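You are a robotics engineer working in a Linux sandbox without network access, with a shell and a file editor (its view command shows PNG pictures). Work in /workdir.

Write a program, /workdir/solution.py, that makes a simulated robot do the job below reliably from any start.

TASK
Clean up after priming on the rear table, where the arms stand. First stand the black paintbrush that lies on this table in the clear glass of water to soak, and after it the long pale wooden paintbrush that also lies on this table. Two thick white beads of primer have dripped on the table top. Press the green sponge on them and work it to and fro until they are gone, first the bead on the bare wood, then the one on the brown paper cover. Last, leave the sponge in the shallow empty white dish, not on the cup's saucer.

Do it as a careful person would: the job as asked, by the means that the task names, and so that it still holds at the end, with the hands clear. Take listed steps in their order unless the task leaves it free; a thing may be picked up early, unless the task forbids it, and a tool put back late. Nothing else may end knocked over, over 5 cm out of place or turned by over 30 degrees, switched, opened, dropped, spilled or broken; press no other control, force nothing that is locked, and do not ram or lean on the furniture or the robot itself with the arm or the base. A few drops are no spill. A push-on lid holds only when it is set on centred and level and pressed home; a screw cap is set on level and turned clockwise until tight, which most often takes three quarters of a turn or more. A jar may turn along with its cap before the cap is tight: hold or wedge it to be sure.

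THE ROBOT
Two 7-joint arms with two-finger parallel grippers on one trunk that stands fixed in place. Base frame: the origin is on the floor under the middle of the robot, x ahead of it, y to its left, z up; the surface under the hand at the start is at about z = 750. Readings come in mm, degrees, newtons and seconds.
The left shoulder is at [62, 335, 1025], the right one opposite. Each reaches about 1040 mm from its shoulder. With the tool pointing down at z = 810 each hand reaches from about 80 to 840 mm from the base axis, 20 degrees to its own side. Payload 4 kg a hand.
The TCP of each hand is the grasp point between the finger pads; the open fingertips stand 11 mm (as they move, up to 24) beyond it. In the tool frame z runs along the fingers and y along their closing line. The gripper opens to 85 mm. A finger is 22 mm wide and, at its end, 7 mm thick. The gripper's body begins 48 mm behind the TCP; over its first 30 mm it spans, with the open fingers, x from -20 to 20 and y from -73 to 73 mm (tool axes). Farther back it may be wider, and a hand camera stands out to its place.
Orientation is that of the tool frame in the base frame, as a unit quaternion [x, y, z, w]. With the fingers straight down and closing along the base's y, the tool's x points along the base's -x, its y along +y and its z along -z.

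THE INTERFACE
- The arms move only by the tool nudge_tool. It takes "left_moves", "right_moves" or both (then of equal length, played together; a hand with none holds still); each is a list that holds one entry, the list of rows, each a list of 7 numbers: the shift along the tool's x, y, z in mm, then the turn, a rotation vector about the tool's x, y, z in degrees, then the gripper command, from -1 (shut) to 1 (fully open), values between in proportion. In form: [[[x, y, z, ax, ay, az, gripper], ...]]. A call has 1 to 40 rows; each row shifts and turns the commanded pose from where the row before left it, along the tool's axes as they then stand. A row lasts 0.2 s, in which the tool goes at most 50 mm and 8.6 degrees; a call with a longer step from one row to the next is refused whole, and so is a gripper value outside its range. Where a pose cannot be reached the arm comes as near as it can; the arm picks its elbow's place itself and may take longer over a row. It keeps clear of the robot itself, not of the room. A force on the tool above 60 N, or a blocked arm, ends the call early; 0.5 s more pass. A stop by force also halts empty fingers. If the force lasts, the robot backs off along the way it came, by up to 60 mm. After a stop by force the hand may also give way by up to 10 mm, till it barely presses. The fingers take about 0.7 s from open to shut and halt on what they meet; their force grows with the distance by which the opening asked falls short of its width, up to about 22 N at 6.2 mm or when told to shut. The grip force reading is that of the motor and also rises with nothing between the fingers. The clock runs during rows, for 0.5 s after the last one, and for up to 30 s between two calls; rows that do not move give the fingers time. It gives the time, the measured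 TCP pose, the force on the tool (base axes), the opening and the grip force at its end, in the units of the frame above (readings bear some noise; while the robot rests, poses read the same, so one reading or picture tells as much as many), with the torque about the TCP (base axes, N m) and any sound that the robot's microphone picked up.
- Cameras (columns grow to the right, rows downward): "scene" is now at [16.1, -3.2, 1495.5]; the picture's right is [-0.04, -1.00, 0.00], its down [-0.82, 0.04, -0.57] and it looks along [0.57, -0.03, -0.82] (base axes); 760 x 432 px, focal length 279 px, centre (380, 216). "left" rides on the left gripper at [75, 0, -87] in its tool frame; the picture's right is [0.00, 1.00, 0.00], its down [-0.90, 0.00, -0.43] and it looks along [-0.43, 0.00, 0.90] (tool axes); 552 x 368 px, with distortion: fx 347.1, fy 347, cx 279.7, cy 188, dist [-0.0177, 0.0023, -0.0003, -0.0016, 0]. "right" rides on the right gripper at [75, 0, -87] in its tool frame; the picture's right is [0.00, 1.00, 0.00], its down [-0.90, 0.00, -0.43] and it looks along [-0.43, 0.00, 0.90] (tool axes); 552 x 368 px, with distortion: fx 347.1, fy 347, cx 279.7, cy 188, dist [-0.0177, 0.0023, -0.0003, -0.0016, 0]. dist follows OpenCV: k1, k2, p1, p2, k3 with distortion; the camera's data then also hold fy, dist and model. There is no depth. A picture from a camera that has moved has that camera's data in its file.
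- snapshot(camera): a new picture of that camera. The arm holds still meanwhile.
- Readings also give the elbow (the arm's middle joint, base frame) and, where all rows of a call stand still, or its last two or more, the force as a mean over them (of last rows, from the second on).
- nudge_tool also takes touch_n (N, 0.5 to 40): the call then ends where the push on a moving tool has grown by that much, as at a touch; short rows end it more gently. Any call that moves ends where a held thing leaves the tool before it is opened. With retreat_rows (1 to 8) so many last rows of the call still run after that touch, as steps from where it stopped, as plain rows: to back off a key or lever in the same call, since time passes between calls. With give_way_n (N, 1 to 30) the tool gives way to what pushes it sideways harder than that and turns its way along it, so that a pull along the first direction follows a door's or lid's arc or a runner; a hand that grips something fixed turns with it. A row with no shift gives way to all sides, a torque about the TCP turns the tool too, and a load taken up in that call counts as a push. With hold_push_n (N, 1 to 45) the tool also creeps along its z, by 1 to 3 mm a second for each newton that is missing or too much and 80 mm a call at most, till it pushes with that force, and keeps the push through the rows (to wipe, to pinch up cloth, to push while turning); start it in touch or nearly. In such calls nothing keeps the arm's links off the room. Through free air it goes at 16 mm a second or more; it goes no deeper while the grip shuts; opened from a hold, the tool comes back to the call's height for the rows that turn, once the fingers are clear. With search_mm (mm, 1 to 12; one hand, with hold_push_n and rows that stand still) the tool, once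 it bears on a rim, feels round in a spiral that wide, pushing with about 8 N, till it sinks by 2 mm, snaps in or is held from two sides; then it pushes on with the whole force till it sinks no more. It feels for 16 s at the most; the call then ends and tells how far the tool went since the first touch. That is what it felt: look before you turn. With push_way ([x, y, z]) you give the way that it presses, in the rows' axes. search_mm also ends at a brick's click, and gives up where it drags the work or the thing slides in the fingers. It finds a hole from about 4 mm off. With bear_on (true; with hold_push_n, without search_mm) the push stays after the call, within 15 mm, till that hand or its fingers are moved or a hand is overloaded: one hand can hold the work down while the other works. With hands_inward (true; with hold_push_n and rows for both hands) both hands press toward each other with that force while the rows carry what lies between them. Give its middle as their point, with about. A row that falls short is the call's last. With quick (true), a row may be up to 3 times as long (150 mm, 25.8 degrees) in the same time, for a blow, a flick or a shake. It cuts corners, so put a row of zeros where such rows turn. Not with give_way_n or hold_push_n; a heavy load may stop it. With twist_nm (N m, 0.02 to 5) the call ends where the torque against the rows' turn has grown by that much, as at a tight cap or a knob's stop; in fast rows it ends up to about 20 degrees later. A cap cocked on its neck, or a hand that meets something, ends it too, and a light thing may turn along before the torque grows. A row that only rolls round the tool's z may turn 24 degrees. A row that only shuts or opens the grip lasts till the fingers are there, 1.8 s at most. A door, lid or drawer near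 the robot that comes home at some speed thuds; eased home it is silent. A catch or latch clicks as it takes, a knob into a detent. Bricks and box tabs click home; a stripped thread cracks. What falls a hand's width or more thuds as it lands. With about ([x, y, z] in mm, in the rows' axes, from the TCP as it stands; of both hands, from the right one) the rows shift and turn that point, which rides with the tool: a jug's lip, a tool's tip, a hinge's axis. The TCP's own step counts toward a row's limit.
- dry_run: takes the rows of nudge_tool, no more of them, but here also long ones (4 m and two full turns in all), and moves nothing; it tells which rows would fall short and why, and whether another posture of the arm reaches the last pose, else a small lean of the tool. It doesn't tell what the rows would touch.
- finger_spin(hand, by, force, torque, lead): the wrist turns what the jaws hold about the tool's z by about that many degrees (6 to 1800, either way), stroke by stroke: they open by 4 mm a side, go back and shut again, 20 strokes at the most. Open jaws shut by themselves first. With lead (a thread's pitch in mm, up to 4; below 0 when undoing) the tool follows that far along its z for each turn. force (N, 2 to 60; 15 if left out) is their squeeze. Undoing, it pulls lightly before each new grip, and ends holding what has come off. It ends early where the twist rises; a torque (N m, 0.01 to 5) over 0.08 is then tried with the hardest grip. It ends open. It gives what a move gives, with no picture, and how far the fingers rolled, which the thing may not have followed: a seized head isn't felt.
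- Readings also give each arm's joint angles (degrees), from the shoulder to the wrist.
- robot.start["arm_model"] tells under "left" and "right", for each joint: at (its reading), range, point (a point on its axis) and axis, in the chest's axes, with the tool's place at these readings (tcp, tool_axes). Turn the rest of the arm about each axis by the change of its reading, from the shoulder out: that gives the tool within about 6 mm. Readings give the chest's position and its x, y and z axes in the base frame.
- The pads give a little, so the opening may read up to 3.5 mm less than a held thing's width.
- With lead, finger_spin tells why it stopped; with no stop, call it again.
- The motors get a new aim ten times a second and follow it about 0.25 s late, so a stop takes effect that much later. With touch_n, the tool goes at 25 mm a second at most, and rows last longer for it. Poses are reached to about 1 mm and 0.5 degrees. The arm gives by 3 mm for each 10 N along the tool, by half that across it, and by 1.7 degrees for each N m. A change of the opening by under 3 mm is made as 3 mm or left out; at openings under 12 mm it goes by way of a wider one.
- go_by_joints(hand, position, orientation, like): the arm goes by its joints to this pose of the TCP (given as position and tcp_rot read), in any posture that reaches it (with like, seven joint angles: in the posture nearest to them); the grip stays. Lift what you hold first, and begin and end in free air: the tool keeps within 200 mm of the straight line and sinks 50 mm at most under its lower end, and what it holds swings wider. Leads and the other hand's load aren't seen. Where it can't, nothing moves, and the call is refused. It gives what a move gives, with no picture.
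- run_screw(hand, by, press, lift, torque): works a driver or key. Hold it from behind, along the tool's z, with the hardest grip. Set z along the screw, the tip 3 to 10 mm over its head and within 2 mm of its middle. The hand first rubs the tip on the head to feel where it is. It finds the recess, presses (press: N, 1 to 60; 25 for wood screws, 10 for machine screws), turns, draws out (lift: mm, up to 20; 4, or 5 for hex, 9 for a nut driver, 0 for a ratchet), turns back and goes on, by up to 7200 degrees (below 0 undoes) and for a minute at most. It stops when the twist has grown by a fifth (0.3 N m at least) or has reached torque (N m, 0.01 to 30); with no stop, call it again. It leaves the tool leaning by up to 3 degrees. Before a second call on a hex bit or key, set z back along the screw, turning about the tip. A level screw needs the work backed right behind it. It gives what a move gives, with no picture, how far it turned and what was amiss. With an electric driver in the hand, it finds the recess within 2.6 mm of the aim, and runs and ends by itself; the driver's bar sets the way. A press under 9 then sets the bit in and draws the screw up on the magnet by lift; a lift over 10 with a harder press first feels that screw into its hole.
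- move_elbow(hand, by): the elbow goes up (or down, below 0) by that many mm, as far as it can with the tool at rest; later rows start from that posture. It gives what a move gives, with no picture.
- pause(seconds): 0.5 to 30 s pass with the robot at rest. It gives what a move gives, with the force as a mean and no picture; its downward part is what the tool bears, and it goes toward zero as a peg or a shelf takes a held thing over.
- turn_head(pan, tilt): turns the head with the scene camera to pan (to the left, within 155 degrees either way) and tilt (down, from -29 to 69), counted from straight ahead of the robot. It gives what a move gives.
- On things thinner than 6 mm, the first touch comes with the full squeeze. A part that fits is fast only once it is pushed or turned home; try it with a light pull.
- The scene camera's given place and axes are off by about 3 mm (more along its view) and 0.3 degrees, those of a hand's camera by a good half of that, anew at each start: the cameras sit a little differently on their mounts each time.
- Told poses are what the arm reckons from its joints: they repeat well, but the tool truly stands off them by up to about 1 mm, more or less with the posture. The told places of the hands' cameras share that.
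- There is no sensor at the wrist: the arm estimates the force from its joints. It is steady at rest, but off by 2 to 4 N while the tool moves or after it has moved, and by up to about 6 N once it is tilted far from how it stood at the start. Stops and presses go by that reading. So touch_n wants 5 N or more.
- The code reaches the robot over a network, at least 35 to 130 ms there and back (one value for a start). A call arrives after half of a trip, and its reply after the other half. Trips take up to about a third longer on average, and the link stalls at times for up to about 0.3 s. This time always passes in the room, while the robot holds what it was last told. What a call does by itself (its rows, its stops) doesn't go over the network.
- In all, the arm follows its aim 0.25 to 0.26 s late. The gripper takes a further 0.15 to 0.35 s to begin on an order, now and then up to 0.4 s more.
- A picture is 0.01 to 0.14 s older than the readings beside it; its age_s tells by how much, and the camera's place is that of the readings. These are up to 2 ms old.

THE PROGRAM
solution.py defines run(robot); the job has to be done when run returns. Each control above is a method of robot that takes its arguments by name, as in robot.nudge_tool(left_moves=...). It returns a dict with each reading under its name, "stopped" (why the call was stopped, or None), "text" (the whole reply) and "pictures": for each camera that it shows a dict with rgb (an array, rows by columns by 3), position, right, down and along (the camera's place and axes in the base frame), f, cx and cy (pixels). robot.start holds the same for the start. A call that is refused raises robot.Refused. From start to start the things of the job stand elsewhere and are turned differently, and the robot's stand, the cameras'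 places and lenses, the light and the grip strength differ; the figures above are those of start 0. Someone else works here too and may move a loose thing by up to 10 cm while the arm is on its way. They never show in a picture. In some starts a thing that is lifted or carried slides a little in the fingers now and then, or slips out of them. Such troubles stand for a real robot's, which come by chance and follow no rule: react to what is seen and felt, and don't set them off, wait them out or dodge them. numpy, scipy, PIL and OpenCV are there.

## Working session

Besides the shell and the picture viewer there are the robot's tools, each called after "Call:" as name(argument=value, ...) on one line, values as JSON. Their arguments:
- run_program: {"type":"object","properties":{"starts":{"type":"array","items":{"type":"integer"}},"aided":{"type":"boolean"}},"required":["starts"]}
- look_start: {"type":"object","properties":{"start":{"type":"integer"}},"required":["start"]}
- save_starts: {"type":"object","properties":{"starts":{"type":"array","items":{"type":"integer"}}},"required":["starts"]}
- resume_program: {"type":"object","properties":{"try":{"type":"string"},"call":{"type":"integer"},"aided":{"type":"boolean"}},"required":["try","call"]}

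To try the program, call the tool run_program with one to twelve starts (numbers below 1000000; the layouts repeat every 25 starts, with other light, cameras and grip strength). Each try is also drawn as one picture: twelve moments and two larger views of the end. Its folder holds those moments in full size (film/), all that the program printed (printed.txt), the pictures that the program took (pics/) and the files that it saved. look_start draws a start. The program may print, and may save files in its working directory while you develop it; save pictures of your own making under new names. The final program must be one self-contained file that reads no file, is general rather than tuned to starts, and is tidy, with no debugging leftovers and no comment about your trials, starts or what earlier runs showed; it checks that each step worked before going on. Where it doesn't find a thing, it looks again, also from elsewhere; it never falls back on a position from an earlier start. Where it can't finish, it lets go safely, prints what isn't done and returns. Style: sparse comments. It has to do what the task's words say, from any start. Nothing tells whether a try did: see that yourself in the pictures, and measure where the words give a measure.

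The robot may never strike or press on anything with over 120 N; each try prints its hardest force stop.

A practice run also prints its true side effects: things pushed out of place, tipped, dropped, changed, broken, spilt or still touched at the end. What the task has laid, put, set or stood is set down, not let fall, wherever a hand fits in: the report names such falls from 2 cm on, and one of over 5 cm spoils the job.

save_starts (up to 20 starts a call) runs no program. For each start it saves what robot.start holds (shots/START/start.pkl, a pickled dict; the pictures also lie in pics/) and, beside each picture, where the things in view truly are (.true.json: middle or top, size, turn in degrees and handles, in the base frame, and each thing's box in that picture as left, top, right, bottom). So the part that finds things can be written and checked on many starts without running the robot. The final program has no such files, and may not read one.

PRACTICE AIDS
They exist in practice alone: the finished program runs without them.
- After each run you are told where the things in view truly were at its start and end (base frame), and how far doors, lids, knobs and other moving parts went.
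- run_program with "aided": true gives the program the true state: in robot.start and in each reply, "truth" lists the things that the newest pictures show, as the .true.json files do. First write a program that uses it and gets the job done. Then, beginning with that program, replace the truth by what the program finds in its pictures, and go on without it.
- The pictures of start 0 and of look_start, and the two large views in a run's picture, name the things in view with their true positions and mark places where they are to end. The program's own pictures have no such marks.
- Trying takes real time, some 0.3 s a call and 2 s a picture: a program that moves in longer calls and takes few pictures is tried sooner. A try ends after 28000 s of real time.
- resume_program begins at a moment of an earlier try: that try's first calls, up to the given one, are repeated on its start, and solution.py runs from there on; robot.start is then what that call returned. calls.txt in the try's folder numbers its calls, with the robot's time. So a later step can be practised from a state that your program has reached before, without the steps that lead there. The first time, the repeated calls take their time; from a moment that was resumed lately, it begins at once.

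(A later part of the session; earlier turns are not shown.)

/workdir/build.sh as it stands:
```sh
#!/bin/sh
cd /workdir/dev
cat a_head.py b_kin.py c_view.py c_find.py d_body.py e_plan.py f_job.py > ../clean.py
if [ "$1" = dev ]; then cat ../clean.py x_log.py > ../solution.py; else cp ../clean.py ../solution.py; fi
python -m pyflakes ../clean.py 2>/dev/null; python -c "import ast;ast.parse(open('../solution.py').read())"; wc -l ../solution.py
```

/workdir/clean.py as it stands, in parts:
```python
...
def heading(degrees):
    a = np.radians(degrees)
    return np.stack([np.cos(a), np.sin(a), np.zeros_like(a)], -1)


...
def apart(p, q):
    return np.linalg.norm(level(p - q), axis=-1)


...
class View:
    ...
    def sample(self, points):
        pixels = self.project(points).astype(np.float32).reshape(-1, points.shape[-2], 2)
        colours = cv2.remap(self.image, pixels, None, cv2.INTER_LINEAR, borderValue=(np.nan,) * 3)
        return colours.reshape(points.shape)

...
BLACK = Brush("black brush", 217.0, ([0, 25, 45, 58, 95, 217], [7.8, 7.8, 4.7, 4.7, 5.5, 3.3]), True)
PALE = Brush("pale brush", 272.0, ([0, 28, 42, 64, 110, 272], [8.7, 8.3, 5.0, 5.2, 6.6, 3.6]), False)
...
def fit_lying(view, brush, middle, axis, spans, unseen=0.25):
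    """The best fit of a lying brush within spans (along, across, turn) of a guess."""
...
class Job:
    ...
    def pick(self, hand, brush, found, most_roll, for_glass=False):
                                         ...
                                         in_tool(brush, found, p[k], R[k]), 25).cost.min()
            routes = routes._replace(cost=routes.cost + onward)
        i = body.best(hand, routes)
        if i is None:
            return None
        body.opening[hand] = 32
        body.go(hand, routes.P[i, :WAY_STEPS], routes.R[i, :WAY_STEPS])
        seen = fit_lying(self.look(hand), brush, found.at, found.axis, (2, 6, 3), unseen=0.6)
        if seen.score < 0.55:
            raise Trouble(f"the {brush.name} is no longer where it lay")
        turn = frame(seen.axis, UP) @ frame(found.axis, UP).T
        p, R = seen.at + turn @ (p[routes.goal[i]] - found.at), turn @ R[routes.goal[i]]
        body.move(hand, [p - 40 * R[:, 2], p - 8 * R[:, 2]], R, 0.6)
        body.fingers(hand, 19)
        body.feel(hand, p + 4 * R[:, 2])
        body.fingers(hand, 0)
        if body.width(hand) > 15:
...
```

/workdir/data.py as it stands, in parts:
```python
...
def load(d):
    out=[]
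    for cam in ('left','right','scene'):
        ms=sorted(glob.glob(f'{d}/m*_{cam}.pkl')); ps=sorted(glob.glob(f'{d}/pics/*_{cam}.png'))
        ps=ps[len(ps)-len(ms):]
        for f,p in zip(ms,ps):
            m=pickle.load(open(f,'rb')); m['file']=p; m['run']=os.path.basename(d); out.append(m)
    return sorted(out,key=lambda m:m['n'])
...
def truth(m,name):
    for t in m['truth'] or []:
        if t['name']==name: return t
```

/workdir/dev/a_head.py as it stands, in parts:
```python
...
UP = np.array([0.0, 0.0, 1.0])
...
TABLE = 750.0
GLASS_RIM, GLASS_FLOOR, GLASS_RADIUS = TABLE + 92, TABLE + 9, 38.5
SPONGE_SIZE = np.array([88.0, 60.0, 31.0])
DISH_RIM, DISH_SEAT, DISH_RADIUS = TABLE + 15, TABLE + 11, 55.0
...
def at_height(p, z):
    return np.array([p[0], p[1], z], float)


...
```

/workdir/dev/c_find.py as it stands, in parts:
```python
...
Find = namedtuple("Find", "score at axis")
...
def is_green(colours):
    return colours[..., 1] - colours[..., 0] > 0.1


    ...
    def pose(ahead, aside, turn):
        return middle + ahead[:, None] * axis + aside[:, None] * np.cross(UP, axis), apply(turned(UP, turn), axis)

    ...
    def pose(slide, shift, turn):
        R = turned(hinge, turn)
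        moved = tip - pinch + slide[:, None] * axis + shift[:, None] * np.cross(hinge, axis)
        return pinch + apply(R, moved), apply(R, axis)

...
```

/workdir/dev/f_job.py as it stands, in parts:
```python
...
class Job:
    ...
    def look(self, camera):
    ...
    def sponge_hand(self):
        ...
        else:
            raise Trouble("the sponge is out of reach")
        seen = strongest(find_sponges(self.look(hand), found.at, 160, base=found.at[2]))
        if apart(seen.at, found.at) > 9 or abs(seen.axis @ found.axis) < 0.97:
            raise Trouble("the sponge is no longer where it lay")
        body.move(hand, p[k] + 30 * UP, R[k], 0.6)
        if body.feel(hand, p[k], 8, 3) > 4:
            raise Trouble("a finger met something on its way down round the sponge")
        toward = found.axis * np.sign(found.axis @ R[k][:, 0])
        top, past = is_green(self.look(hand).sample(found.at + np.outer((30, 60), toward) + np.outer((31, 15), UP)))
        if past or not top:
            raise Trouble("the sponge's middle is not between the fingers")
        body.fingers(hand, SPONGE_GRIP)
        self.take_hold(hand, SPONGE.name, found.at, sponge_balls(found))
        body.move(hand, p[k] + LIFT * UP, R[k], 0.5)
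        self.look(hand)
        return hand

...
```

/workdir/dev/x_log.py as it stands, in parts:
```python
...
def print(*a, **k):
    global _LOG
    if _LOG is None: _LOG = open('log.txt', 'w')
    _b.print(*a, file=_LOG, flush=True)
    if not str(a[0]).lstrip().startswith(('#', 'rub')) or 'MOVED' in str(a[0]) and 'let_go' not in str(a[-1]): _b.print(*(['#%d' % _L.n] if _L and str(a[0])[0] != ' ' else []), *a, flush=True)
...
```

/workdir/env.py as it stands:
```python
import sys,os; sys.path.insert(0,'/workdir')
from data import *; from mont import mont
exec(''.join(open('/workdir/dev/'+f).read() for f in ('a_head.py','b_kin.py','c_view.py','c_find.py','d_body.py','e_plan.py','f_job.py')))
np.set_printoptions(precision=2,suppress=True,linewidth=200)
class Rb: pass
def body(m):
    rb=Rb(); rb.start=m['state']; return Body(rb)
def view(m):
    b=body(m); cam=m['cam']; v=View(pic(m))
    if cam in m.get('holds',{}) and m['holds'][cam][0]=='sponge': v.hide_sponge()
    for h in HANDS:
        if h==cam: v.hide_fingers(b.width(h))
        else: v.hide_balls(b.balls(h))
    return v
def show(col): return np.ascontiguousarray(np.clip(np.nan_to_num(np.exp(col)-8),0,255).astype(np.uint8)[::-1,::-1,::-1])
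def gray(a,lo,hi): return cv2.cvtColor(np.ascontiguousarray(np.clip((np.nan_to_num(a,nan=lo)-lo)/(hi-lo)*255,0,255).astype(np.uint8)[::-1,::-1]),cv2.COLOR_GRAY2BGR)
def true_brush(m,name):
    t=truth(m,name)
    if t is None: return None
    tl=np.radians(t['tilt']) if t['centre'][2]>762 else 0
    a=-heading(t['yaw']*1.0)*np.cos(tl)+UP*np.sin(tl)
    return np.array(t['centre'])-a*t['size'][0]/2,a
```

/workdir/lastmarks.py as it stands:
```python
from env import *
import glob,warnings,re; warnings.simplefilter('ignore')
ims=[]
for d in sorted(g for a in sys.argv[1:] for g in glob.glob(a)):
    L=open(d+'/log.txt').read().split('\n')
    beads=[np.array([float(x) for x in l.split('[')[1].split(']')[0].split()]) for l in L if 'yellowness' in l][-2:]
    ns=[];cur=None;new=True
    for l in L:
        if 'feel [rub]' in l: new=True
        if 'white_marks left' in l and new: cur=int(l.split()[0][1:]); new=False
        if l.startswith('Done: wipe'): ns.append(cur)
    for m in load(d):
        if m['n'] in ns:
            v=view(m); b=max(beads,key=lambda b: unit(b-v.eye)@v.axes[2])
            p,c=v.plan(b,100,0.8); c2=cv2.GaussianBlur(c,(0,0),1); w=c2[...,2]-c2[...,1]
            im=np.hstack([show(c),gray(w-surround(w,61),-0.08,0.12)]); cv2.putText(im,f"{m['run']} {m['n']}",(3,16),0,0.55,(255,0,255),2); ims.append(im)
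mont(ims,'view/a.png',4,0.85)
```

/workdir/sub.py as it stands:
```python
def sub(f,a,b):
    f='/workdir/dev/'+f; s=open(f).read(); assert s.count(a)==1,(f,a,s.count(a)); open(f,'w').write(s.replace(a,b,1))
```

```bash
cd /workdir && cat > t_edit.py <<'E'
from sub import sub
sub('c_find.py','''    return colours[..., 1] - colours[..., 0] > 0.1
''','''    return colours @ [-1.0, 1.15, -0.15] > 0.11
''')
sub('a_head.py','np.array([88.0, 60.0, 31.0])','np.array([92.0, 64.0, 31.0])')
sub('f_job.py','''        toward = found.axis * np.sign(found.axis @ R[k][:, 0])
        top, past = is_green(self.look(hand).sample(found.at + np.outer((30, 60), toward) + np.outer((31, 15), UP)))
        if past or not top:
''','''        along, toward = np.arange(0, 80.0), found.axis * np.sign(found.axis @ R[k][:, 0])
        green = is_green(self.look(hand).sample(found.at + np.outer(along, toward)))
        if abs(along[green].max(initial=0) - SPONGE_SIZE[0] / 2) > 16:
''')
E
python t_edit.py && cat > t_probe.py <<'E'
from env import *
import glob,warnings; warnings.simplefilter('ignore')
for d in sorted(glob.glob('runs/009*')+glob.glob('runs/010*')):
    for m in load(d):
        t=truth(m,'sponge')
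        if t is not None and not m.get('holds') and m['tag'].startswith('sponge_hand') and m['cam']!='scene' and m['pic']['position'][2]<910:
            f=Find(*m['known']['sponge']); b=body(m); p,R=b.pose(m['cam']); c=np.array(t['centre'])
            at=at_height(f.at, TABLE if c[2]<770 else DISH_SEAT)
            along, toward = np.arange(0, 80.0), f.axis * np.sign(f.axis @ R[:, 0])
            g=is_green(view(m).sample(at+np.outer(along,toward)))
            print(m['run'],m['n'],along[g].max(initial=0),'true offset %.1f'%((c-at)@toward), c[2])
E
python t_probe.py; cat dev/x_inject.py
```

```text
010_start37 203 48.0 true offset 3.4 766.0
010_start37 221 47.0 true offset 3.4 766.0
010_start37 252 47.0 true offset 3.0 766.0
010_start37 311 47.0 true offset 6.9 778.0
010_start37 329 48.0 true offset 6.9 778.0
010_start38 168 44.0 true offset -2.2 766.0
010_start38 200 51.0 true offset 3.2 766.0
010_start38 289 53.0 true offset 7.2 778.0
010_start38 307 52.0 true offset 6.5 778.0
010_start39 185 47.0 true offset 3.3 766.0
010_start39 216 47.0 true offset 3.0 766.0
010_start39 281 51.0 true offset 3.4 777.0
010_start50 200 43.0 true offset -1.8 766.0
010_start50 231 46.0 true offset 0.2 766.0
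010_start50 290 52.0 true offset 5.2 778.0
010_start52 185 49.0 true offset 4.1 766.0
010_start52 203 43.0 true offset -3.4 766.0
010_start52 236 44.0 true offset -1.7 766.0
010_start52 305 49.0 true offset 6.1 781.0
010_start54 215 48.0 true offset 3.8 766.0
010_start54 233 48.0 true offset 4.4 766.0
010_start54 264 47.0 true offset 3.7 766.0
010_start54 333 52.0 true offset 8.4 781.0

# ======== fault injection (development only)
_done = set()
def _once(k):
    if k in _done: return False
    _done.add(k); print('Inject', k); return True
_locate = Job.locate
_shift = {}
def _loc(self, thing, besides=()):
    found, view = _locate(self, thing, besides)
    caller = _in.stack()[1].function
    d = None
    if thing.name == PALE.name and _once('A pale'): d = found.axis * (45 if found.at[0] % 2 > 1 else -50)
    if thing.name == BLACK.name and _once('A black'): d = found.axis * (35 if found.at[0] % 2 > 1 else -30)
    if thing is SPONGE and _once('B sponge'): d = _shift['sponge'] = found.axis * (22 if found.at[0] % 2 > 1 else -22)
    if thing is DISH and _once('D dish'): d = _shift['dish'] = heading(found.at[0] * 100) * 24
    if d is not None: found = found._replace(at=found.at + d)
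    return found, view
Job.locate = _loc
_fs, _fd = find_sponges, find_dishes
def find_sponges(*a, **k):
    d = _shift.pop('sponge', 0)
    return [f._replace(at=f.at + d) for f in _fs(*a, **k)]
def find_dishes(view, middle, half):
    d = _shift.pop('dish', 0)
    return [f._replace(at=f.at + d) for f in _fd(view, middle - d, half)]
_stand = Job.stand
def _st(self, hand, brush, held):
    if brush is BLACK and _once('C glass'):
        g = self.known[GLASS.name]
        self.note(GLASS, g._replace(at=g.at + 85 * heading(g.at[0] * 100)))
    _stand(self, hand, brush, held)
Job.stand = _st
_guesses = Job.guesses
def _gu(self, thing):
    if thing is SPONGE and 'E' not in _done:
        if len(self.views) == 1: return []
        _once('E')
        keep = self.views; self.views = keep[1:]
        r = _guesses(self, thing); self.views = keep
        return r
    return _guesses(self, thing)
Job.guesses = _gu
_rub = Job.rub
def _ru(self, hand, *a):
    _rub(self, hand, *a)
    if _once('F slip'):
        self.body.send(hand, np.tile([0, 0, -0, 0, 0, 0, 1], (3, 1)))
        self.body.fingers(hand, SPONGE_GRIP)
Job.rub = _ru
```

```bash
cd /workdir && cat > t_hover.py <<'E'
from env import *
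import glob,warnings; warnings.simplefilter('ignore')
rng=np.random.default_rng(0)
rows=[]
for d in sorted(glob.glob('runs/00[789]*')+glob.glob('runs/010*')):
    for m in load(d):
        if not m['tag'].startswith('pick') or m['cam']=='scene': continue
        brush=BLACK if 'black' in m['tag'].split()[0] else PALE
        if brush.name not in m.get('known',{}): continue
        f=Find(*m['known'][brush.name]); v=view(m)
        t=truth(m,'flat paintbrush' if brush.dark else 'bristle paintbrush')
        s=fit_lying(v,brush,f.at,f.axis,(2,6,3),unseen=0.6)
        err=-1 if t is None else apart(np.array(t['centre']),f.at)
        neg=[]
        for k in range(8):
            a=rng.uniform(0,360); sh=heading(a)*rng.uniform(30,100)
            side=abs(sh@np.cross(UP,f.axis))
            if side<20: continue
            neg.append(fit_lying(v,brush,f.at+sh,f.axis,(2,6,3),unseen=0.6).score)
        b=body(m); p,R=b.pose(m['cam'])
        along=np.linspace(0,brush.length,40)-brush.length/2
        vis=np.isfinite(v.sample(f.at+np.outer(along,f.axis))[:,0]).mean()
        rows.append((s.score,m['run'],m['n'],brush.name,round(float(err)),round(float(vis),2),round(float(R[2,1]),2),np.round(neg,2)))
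rows.sort(key=lambda r:r[0])
for r in rows[:30]: print('%.2f'%r[0],*r[1:])
print(len(rows)); n=np.concatenate([r[-1] for r in rows]); print(np.percentile(n,[5,50,75,90,95,99,100]))
E
python t_hover.py
```

```text
0.52 010_start54 42 black brush 3 0.97 0.26 [0.33 0.34 0.35 0.23 0.24 0.1  0.3 ]
0.55 010_start38 81 pale brush 0 0.9 0.0 [0.25 0.29 0.37 0.35]
0.55 010_start38 94 pale brush 3 0.72 0.0 [0.4  0.4  0.28 0.35 0.34 0.4  0.31]
0.56 009_start33 27 black brush 1 0.95 0.34 [0.24 0.23 0.27 0.27 0.32 0.24 0.24 0.4 ]
0.57 010_start54 57 black brush 2 0.97 0.26 [0.42 0.2  0.45 0.24 0.38 0.32]
0.58 007_start10 133 black brush 3 1.0 0.0 [0.5  0.14 0.39 0.34 0.13 0.22]
0.59 008_start4 27 black brush 2 0.97 0.26 [0.26 0.24 0.39 0.37 0.42]
0.60 007_start4 17 black brush 1 0.95 0.26 [0.2  0.3  0.45 0.27 0.24]
0.61 010_start54 27 black brush 2 1.0 0.26 [0.42 0.38 0.33 0.21 0.19]
0.62 007_start8 17 black brush 1 0.97 0.34 [0.34 0.18 0.1  0.2  0.24 0.39 0.27]
0.62 008_start11 77 pale brush 2 0.57 -0.01 [0.29 0.3  0.33 0.34 0.35 0.35]
0.64 010_start37 102 pale brush 2 0.72 -0.0 [0.4  0.34 0.4  0.36 0.2  0.29]
0.66 008_start13 63 pale brush 5 0.72 0.01 [0.28 0.4  0.23 0.41 0.36 0.35]
0.66 008_start6 57 pale brush 4 0.72 -0.0 [0.39 0.34 0.34 0.35 0.35 0.37 0.32]
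0.66 010_start54 74 black brush 2 1.0 0.09 [0.35 0.29 0.38 0.5  0.17 0.29]
0.66 008_start6 25 black brush 1 0.72 -0.0 [0.21 0.37 0.22 0.21]
0.67 008_start7 135 black brush 1 1.0 0.0 [0.32 0.27 0.41 0.22]
0.67 008_start9 59 pale brush 4 0.72 0.0 [0.37 0.35 0.34 0.36 0.33 0.31]
0.67 010_start39 89 pale brush 3 0.8 0.0 [0.42 0.38 0.49 0.36 0.55 0.53 0.39]
0.67 008_start11 57 pale brush 4 0.72 -0.0 [0.31 0.33 0.35 0.31 0.4  0.36 0.39 0.33]
0.67 009_start31 60 pale brush 2 0.72 0.0 [0.23 0.31 0.35 0.36 0.3  0.38 0.27 0.3 ]
0.67 007_start9 46 pale brush 5 0.72 0.0 [0.35 0.33 0.36 0.39 0.36 0.33 0.32]
0.67 009_start26 25 black brush 3 0.72 -0.0 [0.22 0.22 0.15 0.25 0.22]
0.67 010_start52 47 black brush 1 0.72 0.01 [0.2  0.29 0.2  0.27 0.32 0.18]
0.68 009_start25 57 pale brush 5 0.72 0.0 [0.27 0.36 0.26 0.35 0.3  0.37]
0.68 009_start36 25 black brush 1 0.72 -0.0 [0.29 0.15 0.13 0.24 0.22 0.34 0.29]
0.68 009_start31 25 black brush 3 0.72 -0.0 [0.29 0.3  0.34 0.25 0.27]
0.68 009_start33 44 black brush 1 1.0 0.09 [0.22 0.22 0.45 0.22 0.3  0.15]
0.68 009_start32 25 black brush 2 0.72 -0.0 [0.24 0.15 0.22 0.22 0.29 0.22 0.13 0.25]
0.69 009_start36 57 pale brush 2 0.88 0.01 [0.4  0.36 0.38 0.35 0.36 0.35 0.39]
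103
[0.15 0.33 0.37 0.42 0.45 0.51 0.55]
```

```bash
cd /workdir && python - <<'E'
from sub import sub
sub('f_job.py','if seen.score < 0.55:','if seen.score < 0.48:')
E
./build.sh dev && awk 'length>120' clean.py; tail -5 solution.py
```

```text
1557 ../solution.py
def run(robot):
    global _L
    _L = Logged(robot)
    _run(_L)
    print('time', _L.state['time'], 'calls', _L.n)
```

Call:
run_program(starts=[51,53,55,56,57,58,59,60,61,62,63,64], aided=true)

```text
start 51: the program ran to its end; ended at 355 s after 180 calls; force stops 0; side effects: none; picture: runs/011_start51/film.png
truly, at the start (base frame, mm): flat paintbrush middle [763.0, 272.0, 755.0], turned 39.0 degrees; brush water glass middle [579.0, 230.0, 796.0], turned 173.0 degrees; bristle paintbrush middle [651.0, -361.0, 756.0], turned -179.0 degrees; sponge middle [598.0, -169.0, 766.0]; drip dish middle [367.0, -401.0, 758.0], turned 162.0 degrees; glass pebble middle [419.0, -111.0, 753.0], turned 90.0 degrees; glass pebble middle [389.0, -101.0, 753.0], turned 130.0 degrees
truly, at the end (base frame, mm): flat paintbrush middle [584.0, 195.0, 849.0], turned 102.0 degrees; brush water glass middle [579.0, 230.0, 796.0], turned 173.0 degrees; bristle paintbrush middle [579.0, 280.0, 876.0], turned -80.0 degrees; sponge middle [366.0, -397.0, 779.0]; drip dish middle [367.0, -401.0, 758.0], turned 162.0 degrees
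truly, parts that move: glasses case lid turns from 0 (shut) to 95 (open) degrees: -0 at the start, -0 to -0 on the way, -0 at the end; easel prop leg turns from 0 (shut) to 43 (open) degrees: 42.7 at the start, 42.7 to 42.7 on the way, 42.7 at the end
#14 Done: find the two beads
#54 Done: stand the black brush in the glass
  #63 MOVED bristle paintbrush [651.0, -361.0, 756.0] -> [577.0, -399.0, 756.0] -179.0 -178.0 pick:pale soak:pale
#66 Trouble: the fingers missed the pale brush: they read 0.0 mm
#111 Done: stand the pale brush in the glass
#147 Done: wipe the bead off the wood
#157 Done: wipe the bead off the paper
#170 Done: leave the sponge in the dish
#180 Done: check the brushes and clear the hands
#180 time 354.5 calls 180

start 53: the program ran to its end; ended at 428 s after 207 calls; force stops 0; side effects: none; picture: runs/011_start53/film.png
truly, at the start (base frame, mm): flat paintbrush middle [680.0, 11.0, 755.0], turned 100.0 degrees; brush water glass middle [437.0, 316.0, 796.0], turned 124.0 degrees; bristle paintbrush middle [581.0, -402.0, 756.0], turned 19.0 degrees; sponge middle [231.0, -236.0, 766.0]; drip dish middle [436.0, -609.0, 758.0], turned 154.0 degrees; plastic wrapping film middle [458.0, 30.0, 754.0], its own corners [[620.0, -24.0, 758.0], [542.0, 180.0, 754.0], [304.0, 74.0, 762.0], [375.0, -79.0, 782.0]], 90% lying open
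truly, at the end (base frame, mm): flat paintbrush middle [430.0, 351.0, 849.0], turned -74.0 degrees; brush water glass middle [437.0, 316.0, 796.0], turned 124.0 degrees; bristle paintbrush middle [413.0, 360.0, 877.0], turned -73.0 degrees; sponge middle [436.0, -606.0, 779.0]; drip dish middle [436.0, -609.0, 758.0], turned 154.0 degrees
truly, parts that move: easel prop leg turns from 0 (shut) to 43 (open) degrees: 42.7 at the start, 42.7 to 42.7 on the way, 42.7 at the end; glasses case lid turns from 0 (shut) to 95 (open) degrees: -0 at the start, -0 to -0 on the way, -0 at the end
#14 Done: find the two beads
#54 Done: stand the black brush in the glass
#118 Done: stand the pale brush in the glass
#154 Done: wipe the bead off the wood
#184 Done: wipe the bead off the paper
#197 Done: leave the sponge in the dish
#207 Done: check the brushes and clear the hands
#207 time 428.0 calls 207

start 55: the program ran to its end; ended at 414 s after 215 calls; force stops 0; side effects: none; picture: runs/011_start55/film.png
truly, at the start (base frame, mm): flat paintbrush middle [741.0, 406.0, 755.0], turned 17.0 degrees; brush water glass middle [440.0, 417.0, 796.0], turned 98.0 degrees; bristle paintbrush middle [640.0, -308.0, 756.0], turned 3.0 degrees; sponge middle [521.0, -203.0, 766.0]; drip dish middle [403.0, -382.0, 758.0], turned -13.0 degrees
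truly, at the end (base frame, mm): flat paintbrush middle [436.0, 452.0, 850.0], turned -89.0 degrees; brush water glass middle [440.0, 417.0, 796.0], turned 98.0 degrees; bristle paintbrush middle [449.0, 467.0, 876.0], turned -89.0 degrees; sponge middle [405.0, -381.0, 779.0]; drip dish middle [403.0, -382.0, 758.0], turned -13.0 degrees
truly, parts that move: glasses case lid turns from 0 (shut) to 95 (open) degrees: -0 at the start, -0 to -0 on the way, -0 at the end; easel prop leg turns from 0 (shut) to 43 (open) degrees: 42.7 at the start, 42.7 to 42.7 on the way, 42.7 at the end
#14 Done: find the two beads
#46 Trouble: what was held slipped out of the fingers
#99 Done: stand the black brush in the glass
#136 Done: stand the pale brush in the glass
#172 Done: wipe the bead off the wood
#192 Done: wipe the bead off the paper
#205 Done: leave the sponge in the dish
#215 Done: check the brushes and clear the hands
#215 time 413.9 calls 215

start 56: the program ran to its end; ended at 357 s after 173 calls; force stops 0; side effects: none; picture: runs/011_start56/film.png
truly, at the start (base frame, mm): flat paintbrush middle [717.0, 45.0, 755.0], turned -104.0 degrees; brush water glass middle [347.0, 270.0, 796.0], turned 19.0 degrees; bristle paintbrush middle [399.0, -260.0, 756.0], turned 14.0 degrees; sponge middle [514.0, -406.0, 766.0]; drip dish middle [337.0, -439.0, 758.0], turned 54.0 degrees; plastic wrapping film middle [508.0, 30.0, 754.0], its own corners [[670.0, -24.0, 758.0], [592.0, 179.0, 754.0], [354.0, 74.0, 762.0], [425.0, -79.0, 782.0]], 90% lying open; coffee cup middle [648.0, -583.0, 783.0], turned -55.0 degrees
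truly, at the end (base frame, mm): flat paintbrush middle [346.0, 306.0, 850.0], turned -96.0 degrees; brush water glass middle [347.0, 270.0, 796.0], turned 19.0 degrees; bristle paintbrush middle [359.0, 321.0, 875.0], turned -93.0 degrees; sponge middle [338.0, -440.0, 779.0]; drip dish middle [337.0, -439.0, 758.0], turned 54.0 degrees
truly, parts that move: easel prop leg turns from 0 (shut) to 43 (open) degrees: 42.7 at the start, 42.7 to 42.7 on the way, 42.7 at the end; glasses case lid turns from 0 (shut) to 95 (open) degrees: -0 at the start, -0 to -0 on the way, -0 at the end
#14 Done: find the two beads
#57 Done: stand the black brush in the glass
#94 Done: stand the pale brush in the glass
#130 Done: wipe the bead off the wood
#150 Done: wipe the bead off the paper
#163 Done: leave the sponge in the dish
#173 Done: check the brushes and clear the hands
#173 time 356.3 calls 173

start 57: the program ran to its end; ended at 367 s after 173 calls; force stops 0; side effects: none; picture: runs/011_start57/film.png
truly, at the start (base frame, mm): flat paintbrush middle [711.0, 377.0, 755.0], turned -46.0 degrees; brush water glass middle [381.0, 388.0, 796.0], turned -159.0 degrees; bristle paintbrush middle [570.0, -237.0, 756.0], turned 170.0 degrees; sponge middle [440.0, -118.0, 766.0]; drip dish middle [300.0, -435.0, 758.0], turned 176.0 degrees
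truly, at the end (base frame, mm): flat paintbrush middle [376.0, 423.0, 850.0], turned -87.0 degrees; brush water glass middle [381.0, 388.0, 796.0], turned -159.0 degrees; bristle paintbrush middle [387.0, 438.0, 876.0], turned -86.0 degrees; sponge middle [305.0, -433.0, 777.0]; drip dish middle [300.0, -435.0, 758.0], turned 176.0 degrees
truly, parts that move: glasses case lid turns from 0 (shut) to 95 (open) degrees: -0 at the start, -0 to -0 on the way, -0 at the end; easel prop leg turns from 0 (shut) to 43 (open) degrees: 42.7 at the start, 42.7 to 42.7 on the way, 42.7 at the end
#14 Done: find the two beads
#54 Done: stand the black brush in the glass
#94 Done: stand the pale brush in the glass
#120 Done: wipe the bead off the wood
#150 Done: wipe the bead off the paper
#163 Done: leave the sponge in the dish
#173 Done: check the brushes and clear the hands
#173 time 366.7 calls 173

start 58: the program ran to its end; ended at 377 s after 189 calls; force stops 0; side effects: none; picture: runs/011_start58/film.png
truly, at the start (base frame, mm): flat paintbrush middle [846.0, 78.0, 755.0], turned -98.0 degrees; brush water glass middle [477.0, 376.0, 796.0], turned -5.0 degrees; bristle paintbrush middle [696.0, -275.0, 756.0], turned -161.0 degrees; sponge middle [416.0, -147.0, 766.0]; drip dish middle [366.0, -341.0, 758.0], turned 85.0 degrees; glass pebble middle [326.0, -15.0, 753.0], turned -110.0 degrees; plastic wrapping film middle [558.0, 130.0, 754.0], its own corners [[720.0, 76.0, 758.0], [642.0, 280.0, 754.0], [404.0, 174.0, 762.0], [475.0, 21.0, 782.0]], 90% lying open
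truly, at the end (base frame, mm): flat paintbrush middle [489.0, 409.0, 849.0], turned -115.0 degrees; brush water glass middle [477.0, 376.0, 796.0], turned -5.0 degrees; bristle paintbrush middle [508.0, 416.0, 877.0], turned -117.0 degrees; sponge middle [364.0, -344.0, 778.0]; drip dish middle [366.0, -341.0, 758.0], turned 85.0 degrees
truly, parts that move: easel prop leg turns from 0 (shut) to 43 (open) degrees: 42.7 at the start, 42.7 to 42.7 on the way, 42.7 at the end; glasses case lid turns from 0 (shut) to 95 (open) degrees: -0 at the start, -0 to -0 on the way, -0 at the end
#14 Done: find the two beads
  #32 MOVED flat paintbrush [845.0, 78.0, 756.0] -> [759.0, 105.0, 757.0] -98.0 -98.0 slide_inward bring_nearer:black
#73 Done: stand the black brush in the glass
#110 Done: stand the pale brush in the glass
#146 Done: wipe the bead off the wood
#166 Done: wipe the bead off the paper
#179 Done: leave the sponge in the dish
#189 Done: check the brushes and clear the hands
#189 time 377.3 calls 189

start 59: the program ran to its end; ended at 352 s after 172 calls; force stops 0; side effects: none; picture: runs/011_start59/film.png
truly, at the start (base frame, mm): flat paintbrush middle [631.0, -157.0, 755.0], turned 5.0 degrees; brush water glass middle [675.0, 264.0, 796.0], turned -136.0 degrees; bristle paintbrush middle [608.0, -431.0, 756.0], turned 12.0 degrees; sponge middle [372.0, -309.0, 766.0]; drip dish middle [476.0, -593.0, 758.0], turned 73.0 degrees; plastic wrapping film middle [558.0, -20.0, 754.0], its own corners [[720.0, -74.0, 758.0], [642.0, 130.0, 754.0], [404.0, 24.0, 762.0], [475.0, -129.0, 782.0]], 90% lying open; glass pebble middle [368.0, -96.0, 753.0], turned -70.0 degrees
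truly, at the end (base frame, mm): flat paintbrush middle [653.0, 291.0, 849.0], turned -49.0 degrees; brush water glass middle [675.0, 264.0, 796.0], turned -136.0 degrees; bristle paintbrush middle [708.0, 225.0, 875.0], turned 140.0 degrees; sponge middle [480.0, -597.0, 777.0]; drip dish middle [476.0, -593.0, 758.0], turned 73.0 degrees
truly, parts that move: glasses case lid turns from 0 (shut) to 95 (open) degrees: -0 at the start, -0 to -0 on the way, -0 at the end
#14 Done: find the two beads
#56 Done: stand the black brush in the glass
#93 Done: stand the pale brush in the glass
#129 Done: wipe the bead off the wood
#149 Done: wipe the bead off the paper
#162 Done: leave the sponge in the dish
#172 Done: check the brushes and clear the hands
#172 time 351.6 calls 172

start 60: the program ran to its end; ended at 334 s after 164 calls; force stops 0; side effects: none; picture: runs/011_start60/film.png
truly, at the start (base frame, mm): flat paintbrush middle [730.0, 128.0, 755.0], turned -70.0 degrees; brush water glass middle [739.0, 421.0, 796.0], turned -3.0 degrees; bristle paintbrush middle [490.0, -199.0, 756.0], turned 172.0 degrees; sponge middle [396.0, -77.0, 766.0]; drip dish middle [498.0, -379.0, 758.0], turned 9.0 degrees; plastic wrapping film middle [508.0, 130.0, 754.0], its own corners [[670.0, 76.0, 758.0], [592.0, 279.0, 754.0], [354.0, 174.0, 762.0], [425.0, 21.0, 782.0]], 90% lying open
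truly, at the end (base frame, mm): flat paintbrush middle [738.0, 456.0, 849.0], turned -90.0 degrees; brush water glass middle [739.0, 421.0, 796.0], turned -3.0 degrees; bristle paintbrush middle [757.0, 372.0, 877.0], turned 122.0 degrees; sponge middle [499.0, -379.0, 779.0]; drip dish middle [498.0, -379.0, 758.0], turned 9.0 degrees
truly, parts that move: easel prop leg turns from 0 (shut) to 43 (open) degrees: 42.7 at the start, 42.7 to 42.7 on the way, 42.7 at the end; glasses case lid turns from 0 (shut) to 95 (open) degrees: -0 at the start, -0 to -0 on the way, -0 at the end
#14 Done: find the two beads
#54 Done: stand the black brush in the glass
#91 Done: stand the pale brush in the glass
#127 Done: wipe the bead off the wood
#140 Done: wipe the bead off the paper
#153 Done: leave the sponge in the dish
#164 Done: check the brushes and clear the hands
#164 time 333.9 calls 164

start 61: the program ran to its end; ended at 346 s after 175 calls; force stops 0; side effects: none; picture: runs/011_start61/film.png
truly, at the start (base frame, mm): flat paintbrush middle [746.0, 338.0, 755.0], turned 72.0 degrees; brush water glass middle [355.0, 294.0, 796.0], turned 44.0 degrees; bristle paintbrush middle [467.0, -287.0, 756.0], turned -134.0 degrees; sponge middle [275.0, -328.0, 766.0]; drip dish middle [306.0, -575.0, 758.0], turned 42.0 degrees; plastic wrapping film middle [458.0, 80.0, 754.0], its own corners [[620.0, 26.0, 758.0], [542.0, 230.0, 754.0], [304.0, 124.0, 762.0], [375.0, -29.0, 782.0]], 90% lying open
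truly, at the end (base frame, mm): flat paintbrush middle [365.0, 328.0, 849.0], turned -102.0 degrees; brush water glass middle [355.0, 294.0, 796.0], turned 44.0 degrees; bristle paintbrush middle [355.0, 344.0, 876.0], turned -102.0 degrees; sponge middle [307.0, -575.0, 779.0]; drip dish middle [306.0, -575.0, 758.0], turned 42.0 degrees
truly, parts that move: glasses case lid turns from 0 (shut) to 95 (open) degrees: -0 at the start, -0 to -0 on the way, -0 at the end; easel prop leg turns from 0 (shut) to 43 (open) degrees: 42.7 at the start, 42.7 to 42.7 on the way, 42.7 at the end
#14 Done: find the two beads
#54 Done: stand the black brush in the glass
#93 Done: stand the pale brush in the glass
#139 Done: wipe the bead off the wood
#152 Done: wipe the bead off the paper
#165 Done: leave the sponge in the dish
#175 Done: check the brushes and clear the hands
#175 time 346.3 calls 175

start 62: the program ran to its end; ended at 322 s after 160 calls; force stops 0; side effects: none; picture: runs/011_start62/film.png
truly, at the start (base frame, mm): flat paintbrush middle [516.0, 266.0, 755.0], turned -4.0 degrees; brush water glass middle [707.0, 363.0, 796.0], turned 68.0 degrees; bristle paintbrush middle [548.0, -306.0, 756.0], turned 72.0 degrees; sponge middle [541.0, -100.0, 766.0]; drip dish middle [385.0, -431.0, 758.0], turned 150.0 degrees; plastic wrapping film middle [508.0, 80.0, 754.0], its own corners [[670.0, 26.0, 758.0], [592.0, 229.0, 754.0], [354.0, 124.0, 762.0], [425.0, -29.0, 782.0]], 90% lying open
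truly, at the end (base frame, mm): flat paintbrush middle [719.0, 396.0, 849.0], turned -105.0 degrees; brush water glass middle [707.0, 363.0, 796.0], turned 68.0 degrees; bristle paintbrush middle [716.0, 313.0, 874.0], turned 108.0 degrees; sponge middle [388.0, -432.0, 779.0]; drip dish middle [385.0, -431.0, 758.0], turned 150.0 degrees
truly, parts that move: glasses case lid turns from 0 (shut) to 95 (open) degrees: -0 at the start, -0 to -0 on the way, -0 at the end; easel prop leg turns from 0 (shut) to 43 (open) degrees: 42.7 at the start, 42.7 to 42.7 on the way, 42.7 at the end
#14 Done: find the two beads
#54 Done: stand the black brush in the glass
#91 Done: stand the pale brush in the glass
#117 Done: wipe the bead off the wood
#137 Done: wipe the bead off the paper
#150 Done: leave the sponge in the dish
#160 Done: check the brushes and clear the hands
#160 time 322.1 calls 160

start 63: the program ran to its end; ended at 390 s after 186 calls; force stops 0; side effects: none; picture: runs/011_start63/film.png
truly, at the start (base frame, mm): flat paintbrush middle [821.0, 321.0, 755.0], turned -38.0 degrees; brush water glass middle [661.0, 344.0, 796.0], turned -26.0 degrees; bristle paintbrush middle [676.0, -356.0, 756.0], turned 35.0 degrees; sponge middle [376.0, -189.0, 766.0]; drip dish middle [476.0, -494.0, 758.0], turned 73.0 degrees; plastic wrapping film middle [558.0, 80.0, 754.0], its own corners [[720.0, 26.0, 758.0], [642.0, 230.0, 754.0], [404.0, 124.0, 762.0], [475.0, -29.0, 782.0]], 90% lying open
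truly, at the end (base frame, mm): flat paintbrush middle [660.0, 379.0, 849.0], turned -89.0 degrees; brush water glass middle [661.0, 344.0, 796.0], turned -26.0 degrees; bristle paintbrush middle [678.0, 296.0, 875.0], turned 121.0 degrees; sponge middle [476.0, -492.0, 779.0]; drip dish middle [476.0, -494.0, 758.0], turned 73.0 degrees
truly, parts that move: glasses case lid turns from 0 (shut) to 95 (open) degrees: -0 at the start, -0 to -0 on the way, -0 at the end; easel prop leg turns from 0 (shut) to 43 (open) degrees: 42.7 at the start, 42.7 to 42.7 on the way, 42.7 at the end
#14 Done: find the two beads
#54 Done: stand the black brush in the glass
#91 Done: stand the pale brush in the glass
#127 Done: wipe the bead off the wood
#157 Done: wipe the bead off the paper
#170 Done: leave the sponge in the dish
#186 Done: check the brushes and clear the hands
#186 time 390.3 calls 186

start 64: the program ran to its end; ended at 298 s after 156 calls; force stops 0; side effects: none; picture: runs/011_start64/film.png
truly, at the start (base frame, mm): flat paintbrush middle [682.0, 292.0, 755.0], turned 176.0 degrees; brush water glass middle [438.0, 301.0, 796.0], turned 104.0 degrees; bristle paintbrush middle [515.0, -347.0, 756.0], turned -171.0 degrees; sponge middle [487.0, -182.0, 766.0]; drip dish middle [381.0, -517.0, 758.0], turned 31.0 degrees; plastic wrapping film middle [508.0, 30.0, 754.0], its own corners [[670.0, -24.0, 758.0], [592.0, 180.0, 754.0], [354.0, 74.0, 762.0], [425.0, -79.0, 782.0]], 90% lying open
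truly, at the end (base frame, mm): flat paintbrush middle [458.0, 330.0, 849.0], turned -120.0 degrees; brush water glass middle [438.0, 301.0, 796.0], turned 104.0 degrees; bristle paintbrush middle [456.0, 350.0, 876.0], turned -122.0 degrees; sponge middle [387.0, -515.0, 777.0]; drip dish middle [381.0, -517.0, 758.0], turned 31.0 degrees
truly, parts that move: glasses case lid turns from 0 (shut) to 95 (open) degrees: -0 at the start, -0 to -0 on the way, -0 at the end
#14 Done: find the two beads
#54 Done: stand the black brush in the glass
#91 Done: stand the pale brush in the glass
#120 Done: wipe the bead off the wood
#133 Done: wipe the bead off the paper
#146 Done: leave the sponge in the dish
#156 Done: check the brushes and clear the hands
#156 time 298.1 calls 156
```

```bash
cd /workdir && python lastmarks.py 'runs/011*'; grep -v '^ *rub' runs/011_start55/log.txt | sed -n 8,40p | cut -c1-230; echo; grep -v '^ *rub' runs/011_start53/log.txt | sed -n 22,60p | cut -c1-230
```

```text
#24 t=43 confirm black brush guess (0.60 [ 236.  -457.4  755.5] -90/0) -> None true [741.0, 406.0, 755.0] 17.0 [748.0, 762.0]
#28 t=47 survey False roll [ 863.1 -212.8  975. ]
#31 t=53 confirm black brush guess (0.74 [736.7 399.2 755.5] 17/0) -> (0.81 [740.9 405.5 755.5] 17/0) true [741.0, 406.0, 755.0] 17.0 [748.0, 762.0]
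#37 t=65 feel [pick] left 3.8 F [-2.2, 1.2, 1.6] touch
#43 t=80 fit_lying pinch6 (0.51 [740.7 400.8 755.5] 18/0) along 0 dist 402
#43 t=80 fit_lying pinch105 (0.50 [741.  400.9 755.5] 18/0) along 0 dist 402
#43 t=80 pick left 10 {'for_glass': True} z [   0.2    0.2 -100. ] y -0 fit 0.75 tip [143.7   0.   18.8] w 10.8 true [742.0, 404.0, 755.0] 17.0 [748.0, 762.0]
  #46 stopped [stand:black soak:black]: stopped in row 5 (left hand): the held thing left the tool; the commanded pose is now the measured one
Trouble: what was held slipped out of the fingers
#53 t=94 survey False roll [ 863.1 -212.2  975. ]
#56 t=98 confirm glass guess (0.71 [440.6 416.3 841. ] -180/0) -> (0.72 [440.6 416.5 841. ] -180/0) true [440.0, 417.0, 796.0] 98.0 [750.0, 842.0]
#59 t=101 fit_standing black brush mid [469.4 395.  852.1] (0.06 [412.9 404.8 760. ] 170/58) true [691.0, 410.0, 755.0] 9.0 [748.0, 762.0]
#62 t=105 confirm black brush guess (0.78 [686.3 401.5 755.5] 10/0) -> (0.83 [692.7 410.4 755.5] 10/0) true [691.0, 410.0, 755.0] 9.0 [748.0, 762.0]
#68 t=118 feel [pick] left 3.9 F [-2.3, 0.0, 2.1] touch
#74 t=131 fit_lying pinch6 (0.53 [692.4 406.  755.5] 10/0) along -1 dist 400
#74 t=131 fit_lying pinch105 (0.53 [691.2 405.9 755.5] 10/0) along 0 dist 400
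#74 t=131 pick left 10 {'for_glass': True} z [   0.2    0.  -100. ] y 0 fit 0.76 tip [143.5   0.6  19. ] w 10.8 true [692.0, 408.0, 755.0] 10.0 [748.0, 763.0]
#80 t=147 fit_held 0.71 dtip [  8.4  36.5 -20.7] mid [474.4 482.1 957.6] (0.71 [452.6 461.  853.4] -136/74) nominal [473.2 474.2 966.1] side 0.55 w [10.8] true [476.0, 481.0, 962.0] -137.0 [855.0, 1068.0]
#85 t=151 fit_held 0.50 dtip [0.  3.6 1.3] mid [440.9 481.6 969.3] (0.50 [440.7 426.3 875.9] -90/59) nominal [440.9 479.8 966.9] side 0.43 w [10.8] true [441.0, 481.0, 971.0] -90.0 [875.0, 1067.0]
#86 t=158 feel [stand] left 1.1 F [-2.0, 0.4, 0.3] 
#96 t=176 confirm glass guess (0.41 [440.6 414.  841. ] -180/0) -> (0.69 [439.5 416.1 841. ] -180/0) true [440.0, 417.0, 796.0] 98.0 [750.0, 842.0]
#99 t=178 fit_standing black brush mid [439.4 450.5 847.7] (0.91 [437.7 386.7 760. ] -91/54) true [439.0, 452.0, 849.0] -92.0 [759.0, 939.0]
Done: stand the black brush in the glass
#104 t=186 confirm pale brush guess (0.63 [ 643.5 -310.   755.5] 3/0) -> (0.85 [ 640.3 -308.9  755.5] 3/0) true [640.0, -308.0, 756.0] 3.0 [748.0, 764.0]
#110 t=199 feel [pick] left 3.4 F [0.3, -0.8, 1.3] touch
#116 t=212 fit_lying pinch6 (0.69 [ 637.3 -310.6  755.5] 3/0) along 5 dist 399
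#116 t=212 fit_lying pinch105 (0.68 [ 635.5 -310.9  755.5] 3/0) along 7 dist 399
#116 t=212 pick right 10 {'for_glass': True} z [   0.4   -0.6 -100. ] y 1 fit 0.72 tip [157.8  -0.2  18.9] w 12.8 true [640.0, -309.0, 756.0] 3.0 [748.0, 764.0]
#122 t=228 fit_held 0.65 dtip [0. 3. 1.] mid [454.1 482.3 997.3] (0.65 [454.1 423.9 874.4] -90/65) nominal [454.1 478.2 996.7] side 0.91 w [12.8] true [454.0, 480.0, 1001.0] -90.0 [875.0, 1126.0]
#123 t=235 feel [stand] left 2.4 F [-1.2, -2.0, -2.2] 
#133 t=253 confirm glass guess (0.58 [439.7 419.8 841. ] -180/0) -> (0.65 [440.9 416.6 841. ] -180/0) true [440.0, 417.0, 796.0] 98.0 [750.0, 842.0]
#136 t=256 fit_standing black brush mid [435.7 453.9 855.4] (0.93 [437.9 402.2 760. ] -88/62) true [436.0, 452.0, 850.0] -89.0 [759.0, 940.0]
#136 t=256 fit_standing pale brush mid [451.2 465.5 877. ] (0.56 [455.2 396.4 760. ] -87/59) true [449.0, 467.0, 876.0] -89.0 [759.0, 993.0]

#68 t=136 pick right 10 {} z [   0.2    0.2 -100. ] y -0 fit 0.74 tip [157.2   0.2  19.3] w 12.8 true [581.0, -400.0, 756.0] 19.0 [748.0, 764.0]
#72 t=147 feel [lay_down] left 0.4 F [-0.3, 0.2, -0.2] 
#78 t=156 survey False roll [ 818.7 -356.6  975. ]
#81 t=162 confirm pale brush guess (0.55 [ 524.8 -173.7  755.5] 49/0) -> (0.79 [ 519.3 -182.6  755.5] 49/0) true [518.0, -183.0, 756.0] 49.0 [748.0, 764.0]
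#87 t=177 feel [pick] left 3.7 F [-1.3, 1.4, 0.2] touch
#93 t=188 fit_lying pinch6 (0.62 [ 520.6 -185.2  755.5] 50/0) along 4 dist 399
#93 t=188 fit_lying pinch105 (0.60 [ 520.2 -185.5  755.5] 50/0) along 4 dist 399
#93 t=188 pick right 10 {'for_glass': True} z [  -0.1    0.2 -100. ] y -0 fit 0.65 tip [179.6   0.2  18.7] w 12.4 true [519.0, -184.0, 756.0] 49.0 [748.0, 764.0]
#99 t=202 fit_held 0.55 dtip [-1.5 37.2  3.7] mid [ 403.8  384.7 1008.4] (0.55 [419.1 355.5 876.4] -62/76) nominal [405.5 373.7 996.1] side 0.86 w [12.4] true [405.0, 382.0, 998.0] -61.0 [864.0, 1132.0]
#104 t=211 fit_held 0.56 dtip [ 0.5 -2.4 -4.3] mid [403.9 370.9 993.2] (0.56 [418.6 316.  869.6] -75/65) nominal [403.4 373.3 997.4] side 0.85 w [12.1] true [404.0, 368.0, 988.0] -74.0 [861.0, 1115.0]
#105 t=218 feel [stand] left 9.1 F [-1.9, 0.3, -1.8] touch
#115 t=236 confirm glass guess (0.45 [436.3 314.9 841. ] -180/0) -> (0.57 [437.  317.1 841. ] -180/0) true [437.0, 316.0, 796.0] 124.0 [750.0, 842.0]
#118 t=239 fit_standing black brush mid [429.8 353.7 853.8] (0.77 [442.5 300.6 760. ] -77/60) true [430.0, 351.0, 849.0] -74.0 [760.0, 939.0]
#118 t=239 fit_standing pale brush mid [412.9 361.4 876.4] (0.60 [432.8 294.  760. ] -74/59) true [413.0, 360.0, 877.0] -73.0 [759.0, 994.0]
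Done: stand the pale brush in the glass
#122 t=244 survey False roll [ 817.8 -354.1  975. ]
#122 t=244 strongest [sponge_hand] (0.71 [ 433.6 -602.7  765. ] -180/0) true [231.0, -236.0, 766.0] None 782.0 true [436.0, -609.0, 758.0] 154.0 [750.0, 766.0]
#125 t=250 confirm sponge guess (0.73 [ 229.2 -231.9  750. ] -129/0) -> (0.87 [ 230.8 -236.2  750. ] -131/0) true [231.0, -236.0, 766.0] None 782.0
#128 t=254 strongest [sponge_hand] (0.90 [ 230.7 -235.1  750. ] -130/0) true [231.0, -236.0, 766.0] None 782.0 true [436.0, -609.0, 758.0] 154.0 [750.0, 766.0]
#130 t=258 feel [sponge_hand] left 1.1 F [-0.6, 1.3, -0.7] 
#138 t=270 feel [rub] left 4.6 F [-0.4, 0.5, 7.4] 
#144 t=290 white_marks left 277 seen 0.98 sponge in tool [ 1.3  0.4 29.5] w 39.3 g 5.2
#148 t=297 feel [rub] left 4.6 F [0.4, 0.4, 8.6] 
#154 t=316 white_marks left 0 seen 0.99 sponge in tool [ 0.6 -0.2 28.9] w 39.3 g 5.4
Done: wipe the bead off the wood
#158 t=325 feel [rub] left 3.5 F [0.3, -1.1, 6.2] 
#164 t=344 white_marks left 58 seen 0.99 sponge in tool [ 0.4  0.2 28.7] w 39.3 g 5.5
#168 t=350 feel [rub] left 4.8 F [0.7, 1.5, 4.9] 
#174 t=369 white_marks left 9 seen 0.99 sponge in tool [ 0.7 -0.8 28.9] w 39.3 g 5.5
#178 t=375 feel [rub] left 5.0 F [0.5, -2.3, 7.9] 
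#184 t=394 white_marks left 0 seen 0.99 sponge in tool [-0.3 -0.  27.7] w 39.3 g 5.7
Done: wipe the bead off the paper
#187 t=400 confirm dish guess (0.71 [ 433.6 -602.7  765. ] -180/0) -> (0.78 [ 435.8 -608.5  765. ] -180/0) true [436.0, -609.0, 758.0] 154.0 [750.0, 766.0]
#190 t=403 strongest [put_away] (0.56 [ 436.1 -606.8  765. ] -180/0) true [436.0, -609.0, 867.0] None 887.0 true [436.0, -609.0, 758.0] 154.0 [750.0, 766.0]
#192 t=408 feel [put_away] left 0.6 F [-0.2, 1.2, 0.4] 
#197 t=414 strongest [put_away] (0.93 [ 436.  -605.3  761. ] -98/0) true [436.0, -606.0, 779.0] None 796.0 true [436.0, -609.0, 758.0] 154.0 [750.0, 766.0]
#197 t=414 strongest [put_away] (0.49 [ 436.4 -604.3  765. ] -180/0) true [436.0, -606.0, 779.0] None 796.0 true [436.0, -609.0, 758.0] 154.0 [750.0, 766.0]
Done: leave the sponge in the dish
#202 t=422 confirm glass guess (0.57 [437.  317.1 841. ] -180/0) -> (0.59 [437.1 317.6 841. ] -180/0) true [437.0, 316.0, 796.0] 124.0 [750.0, 842.0]
```

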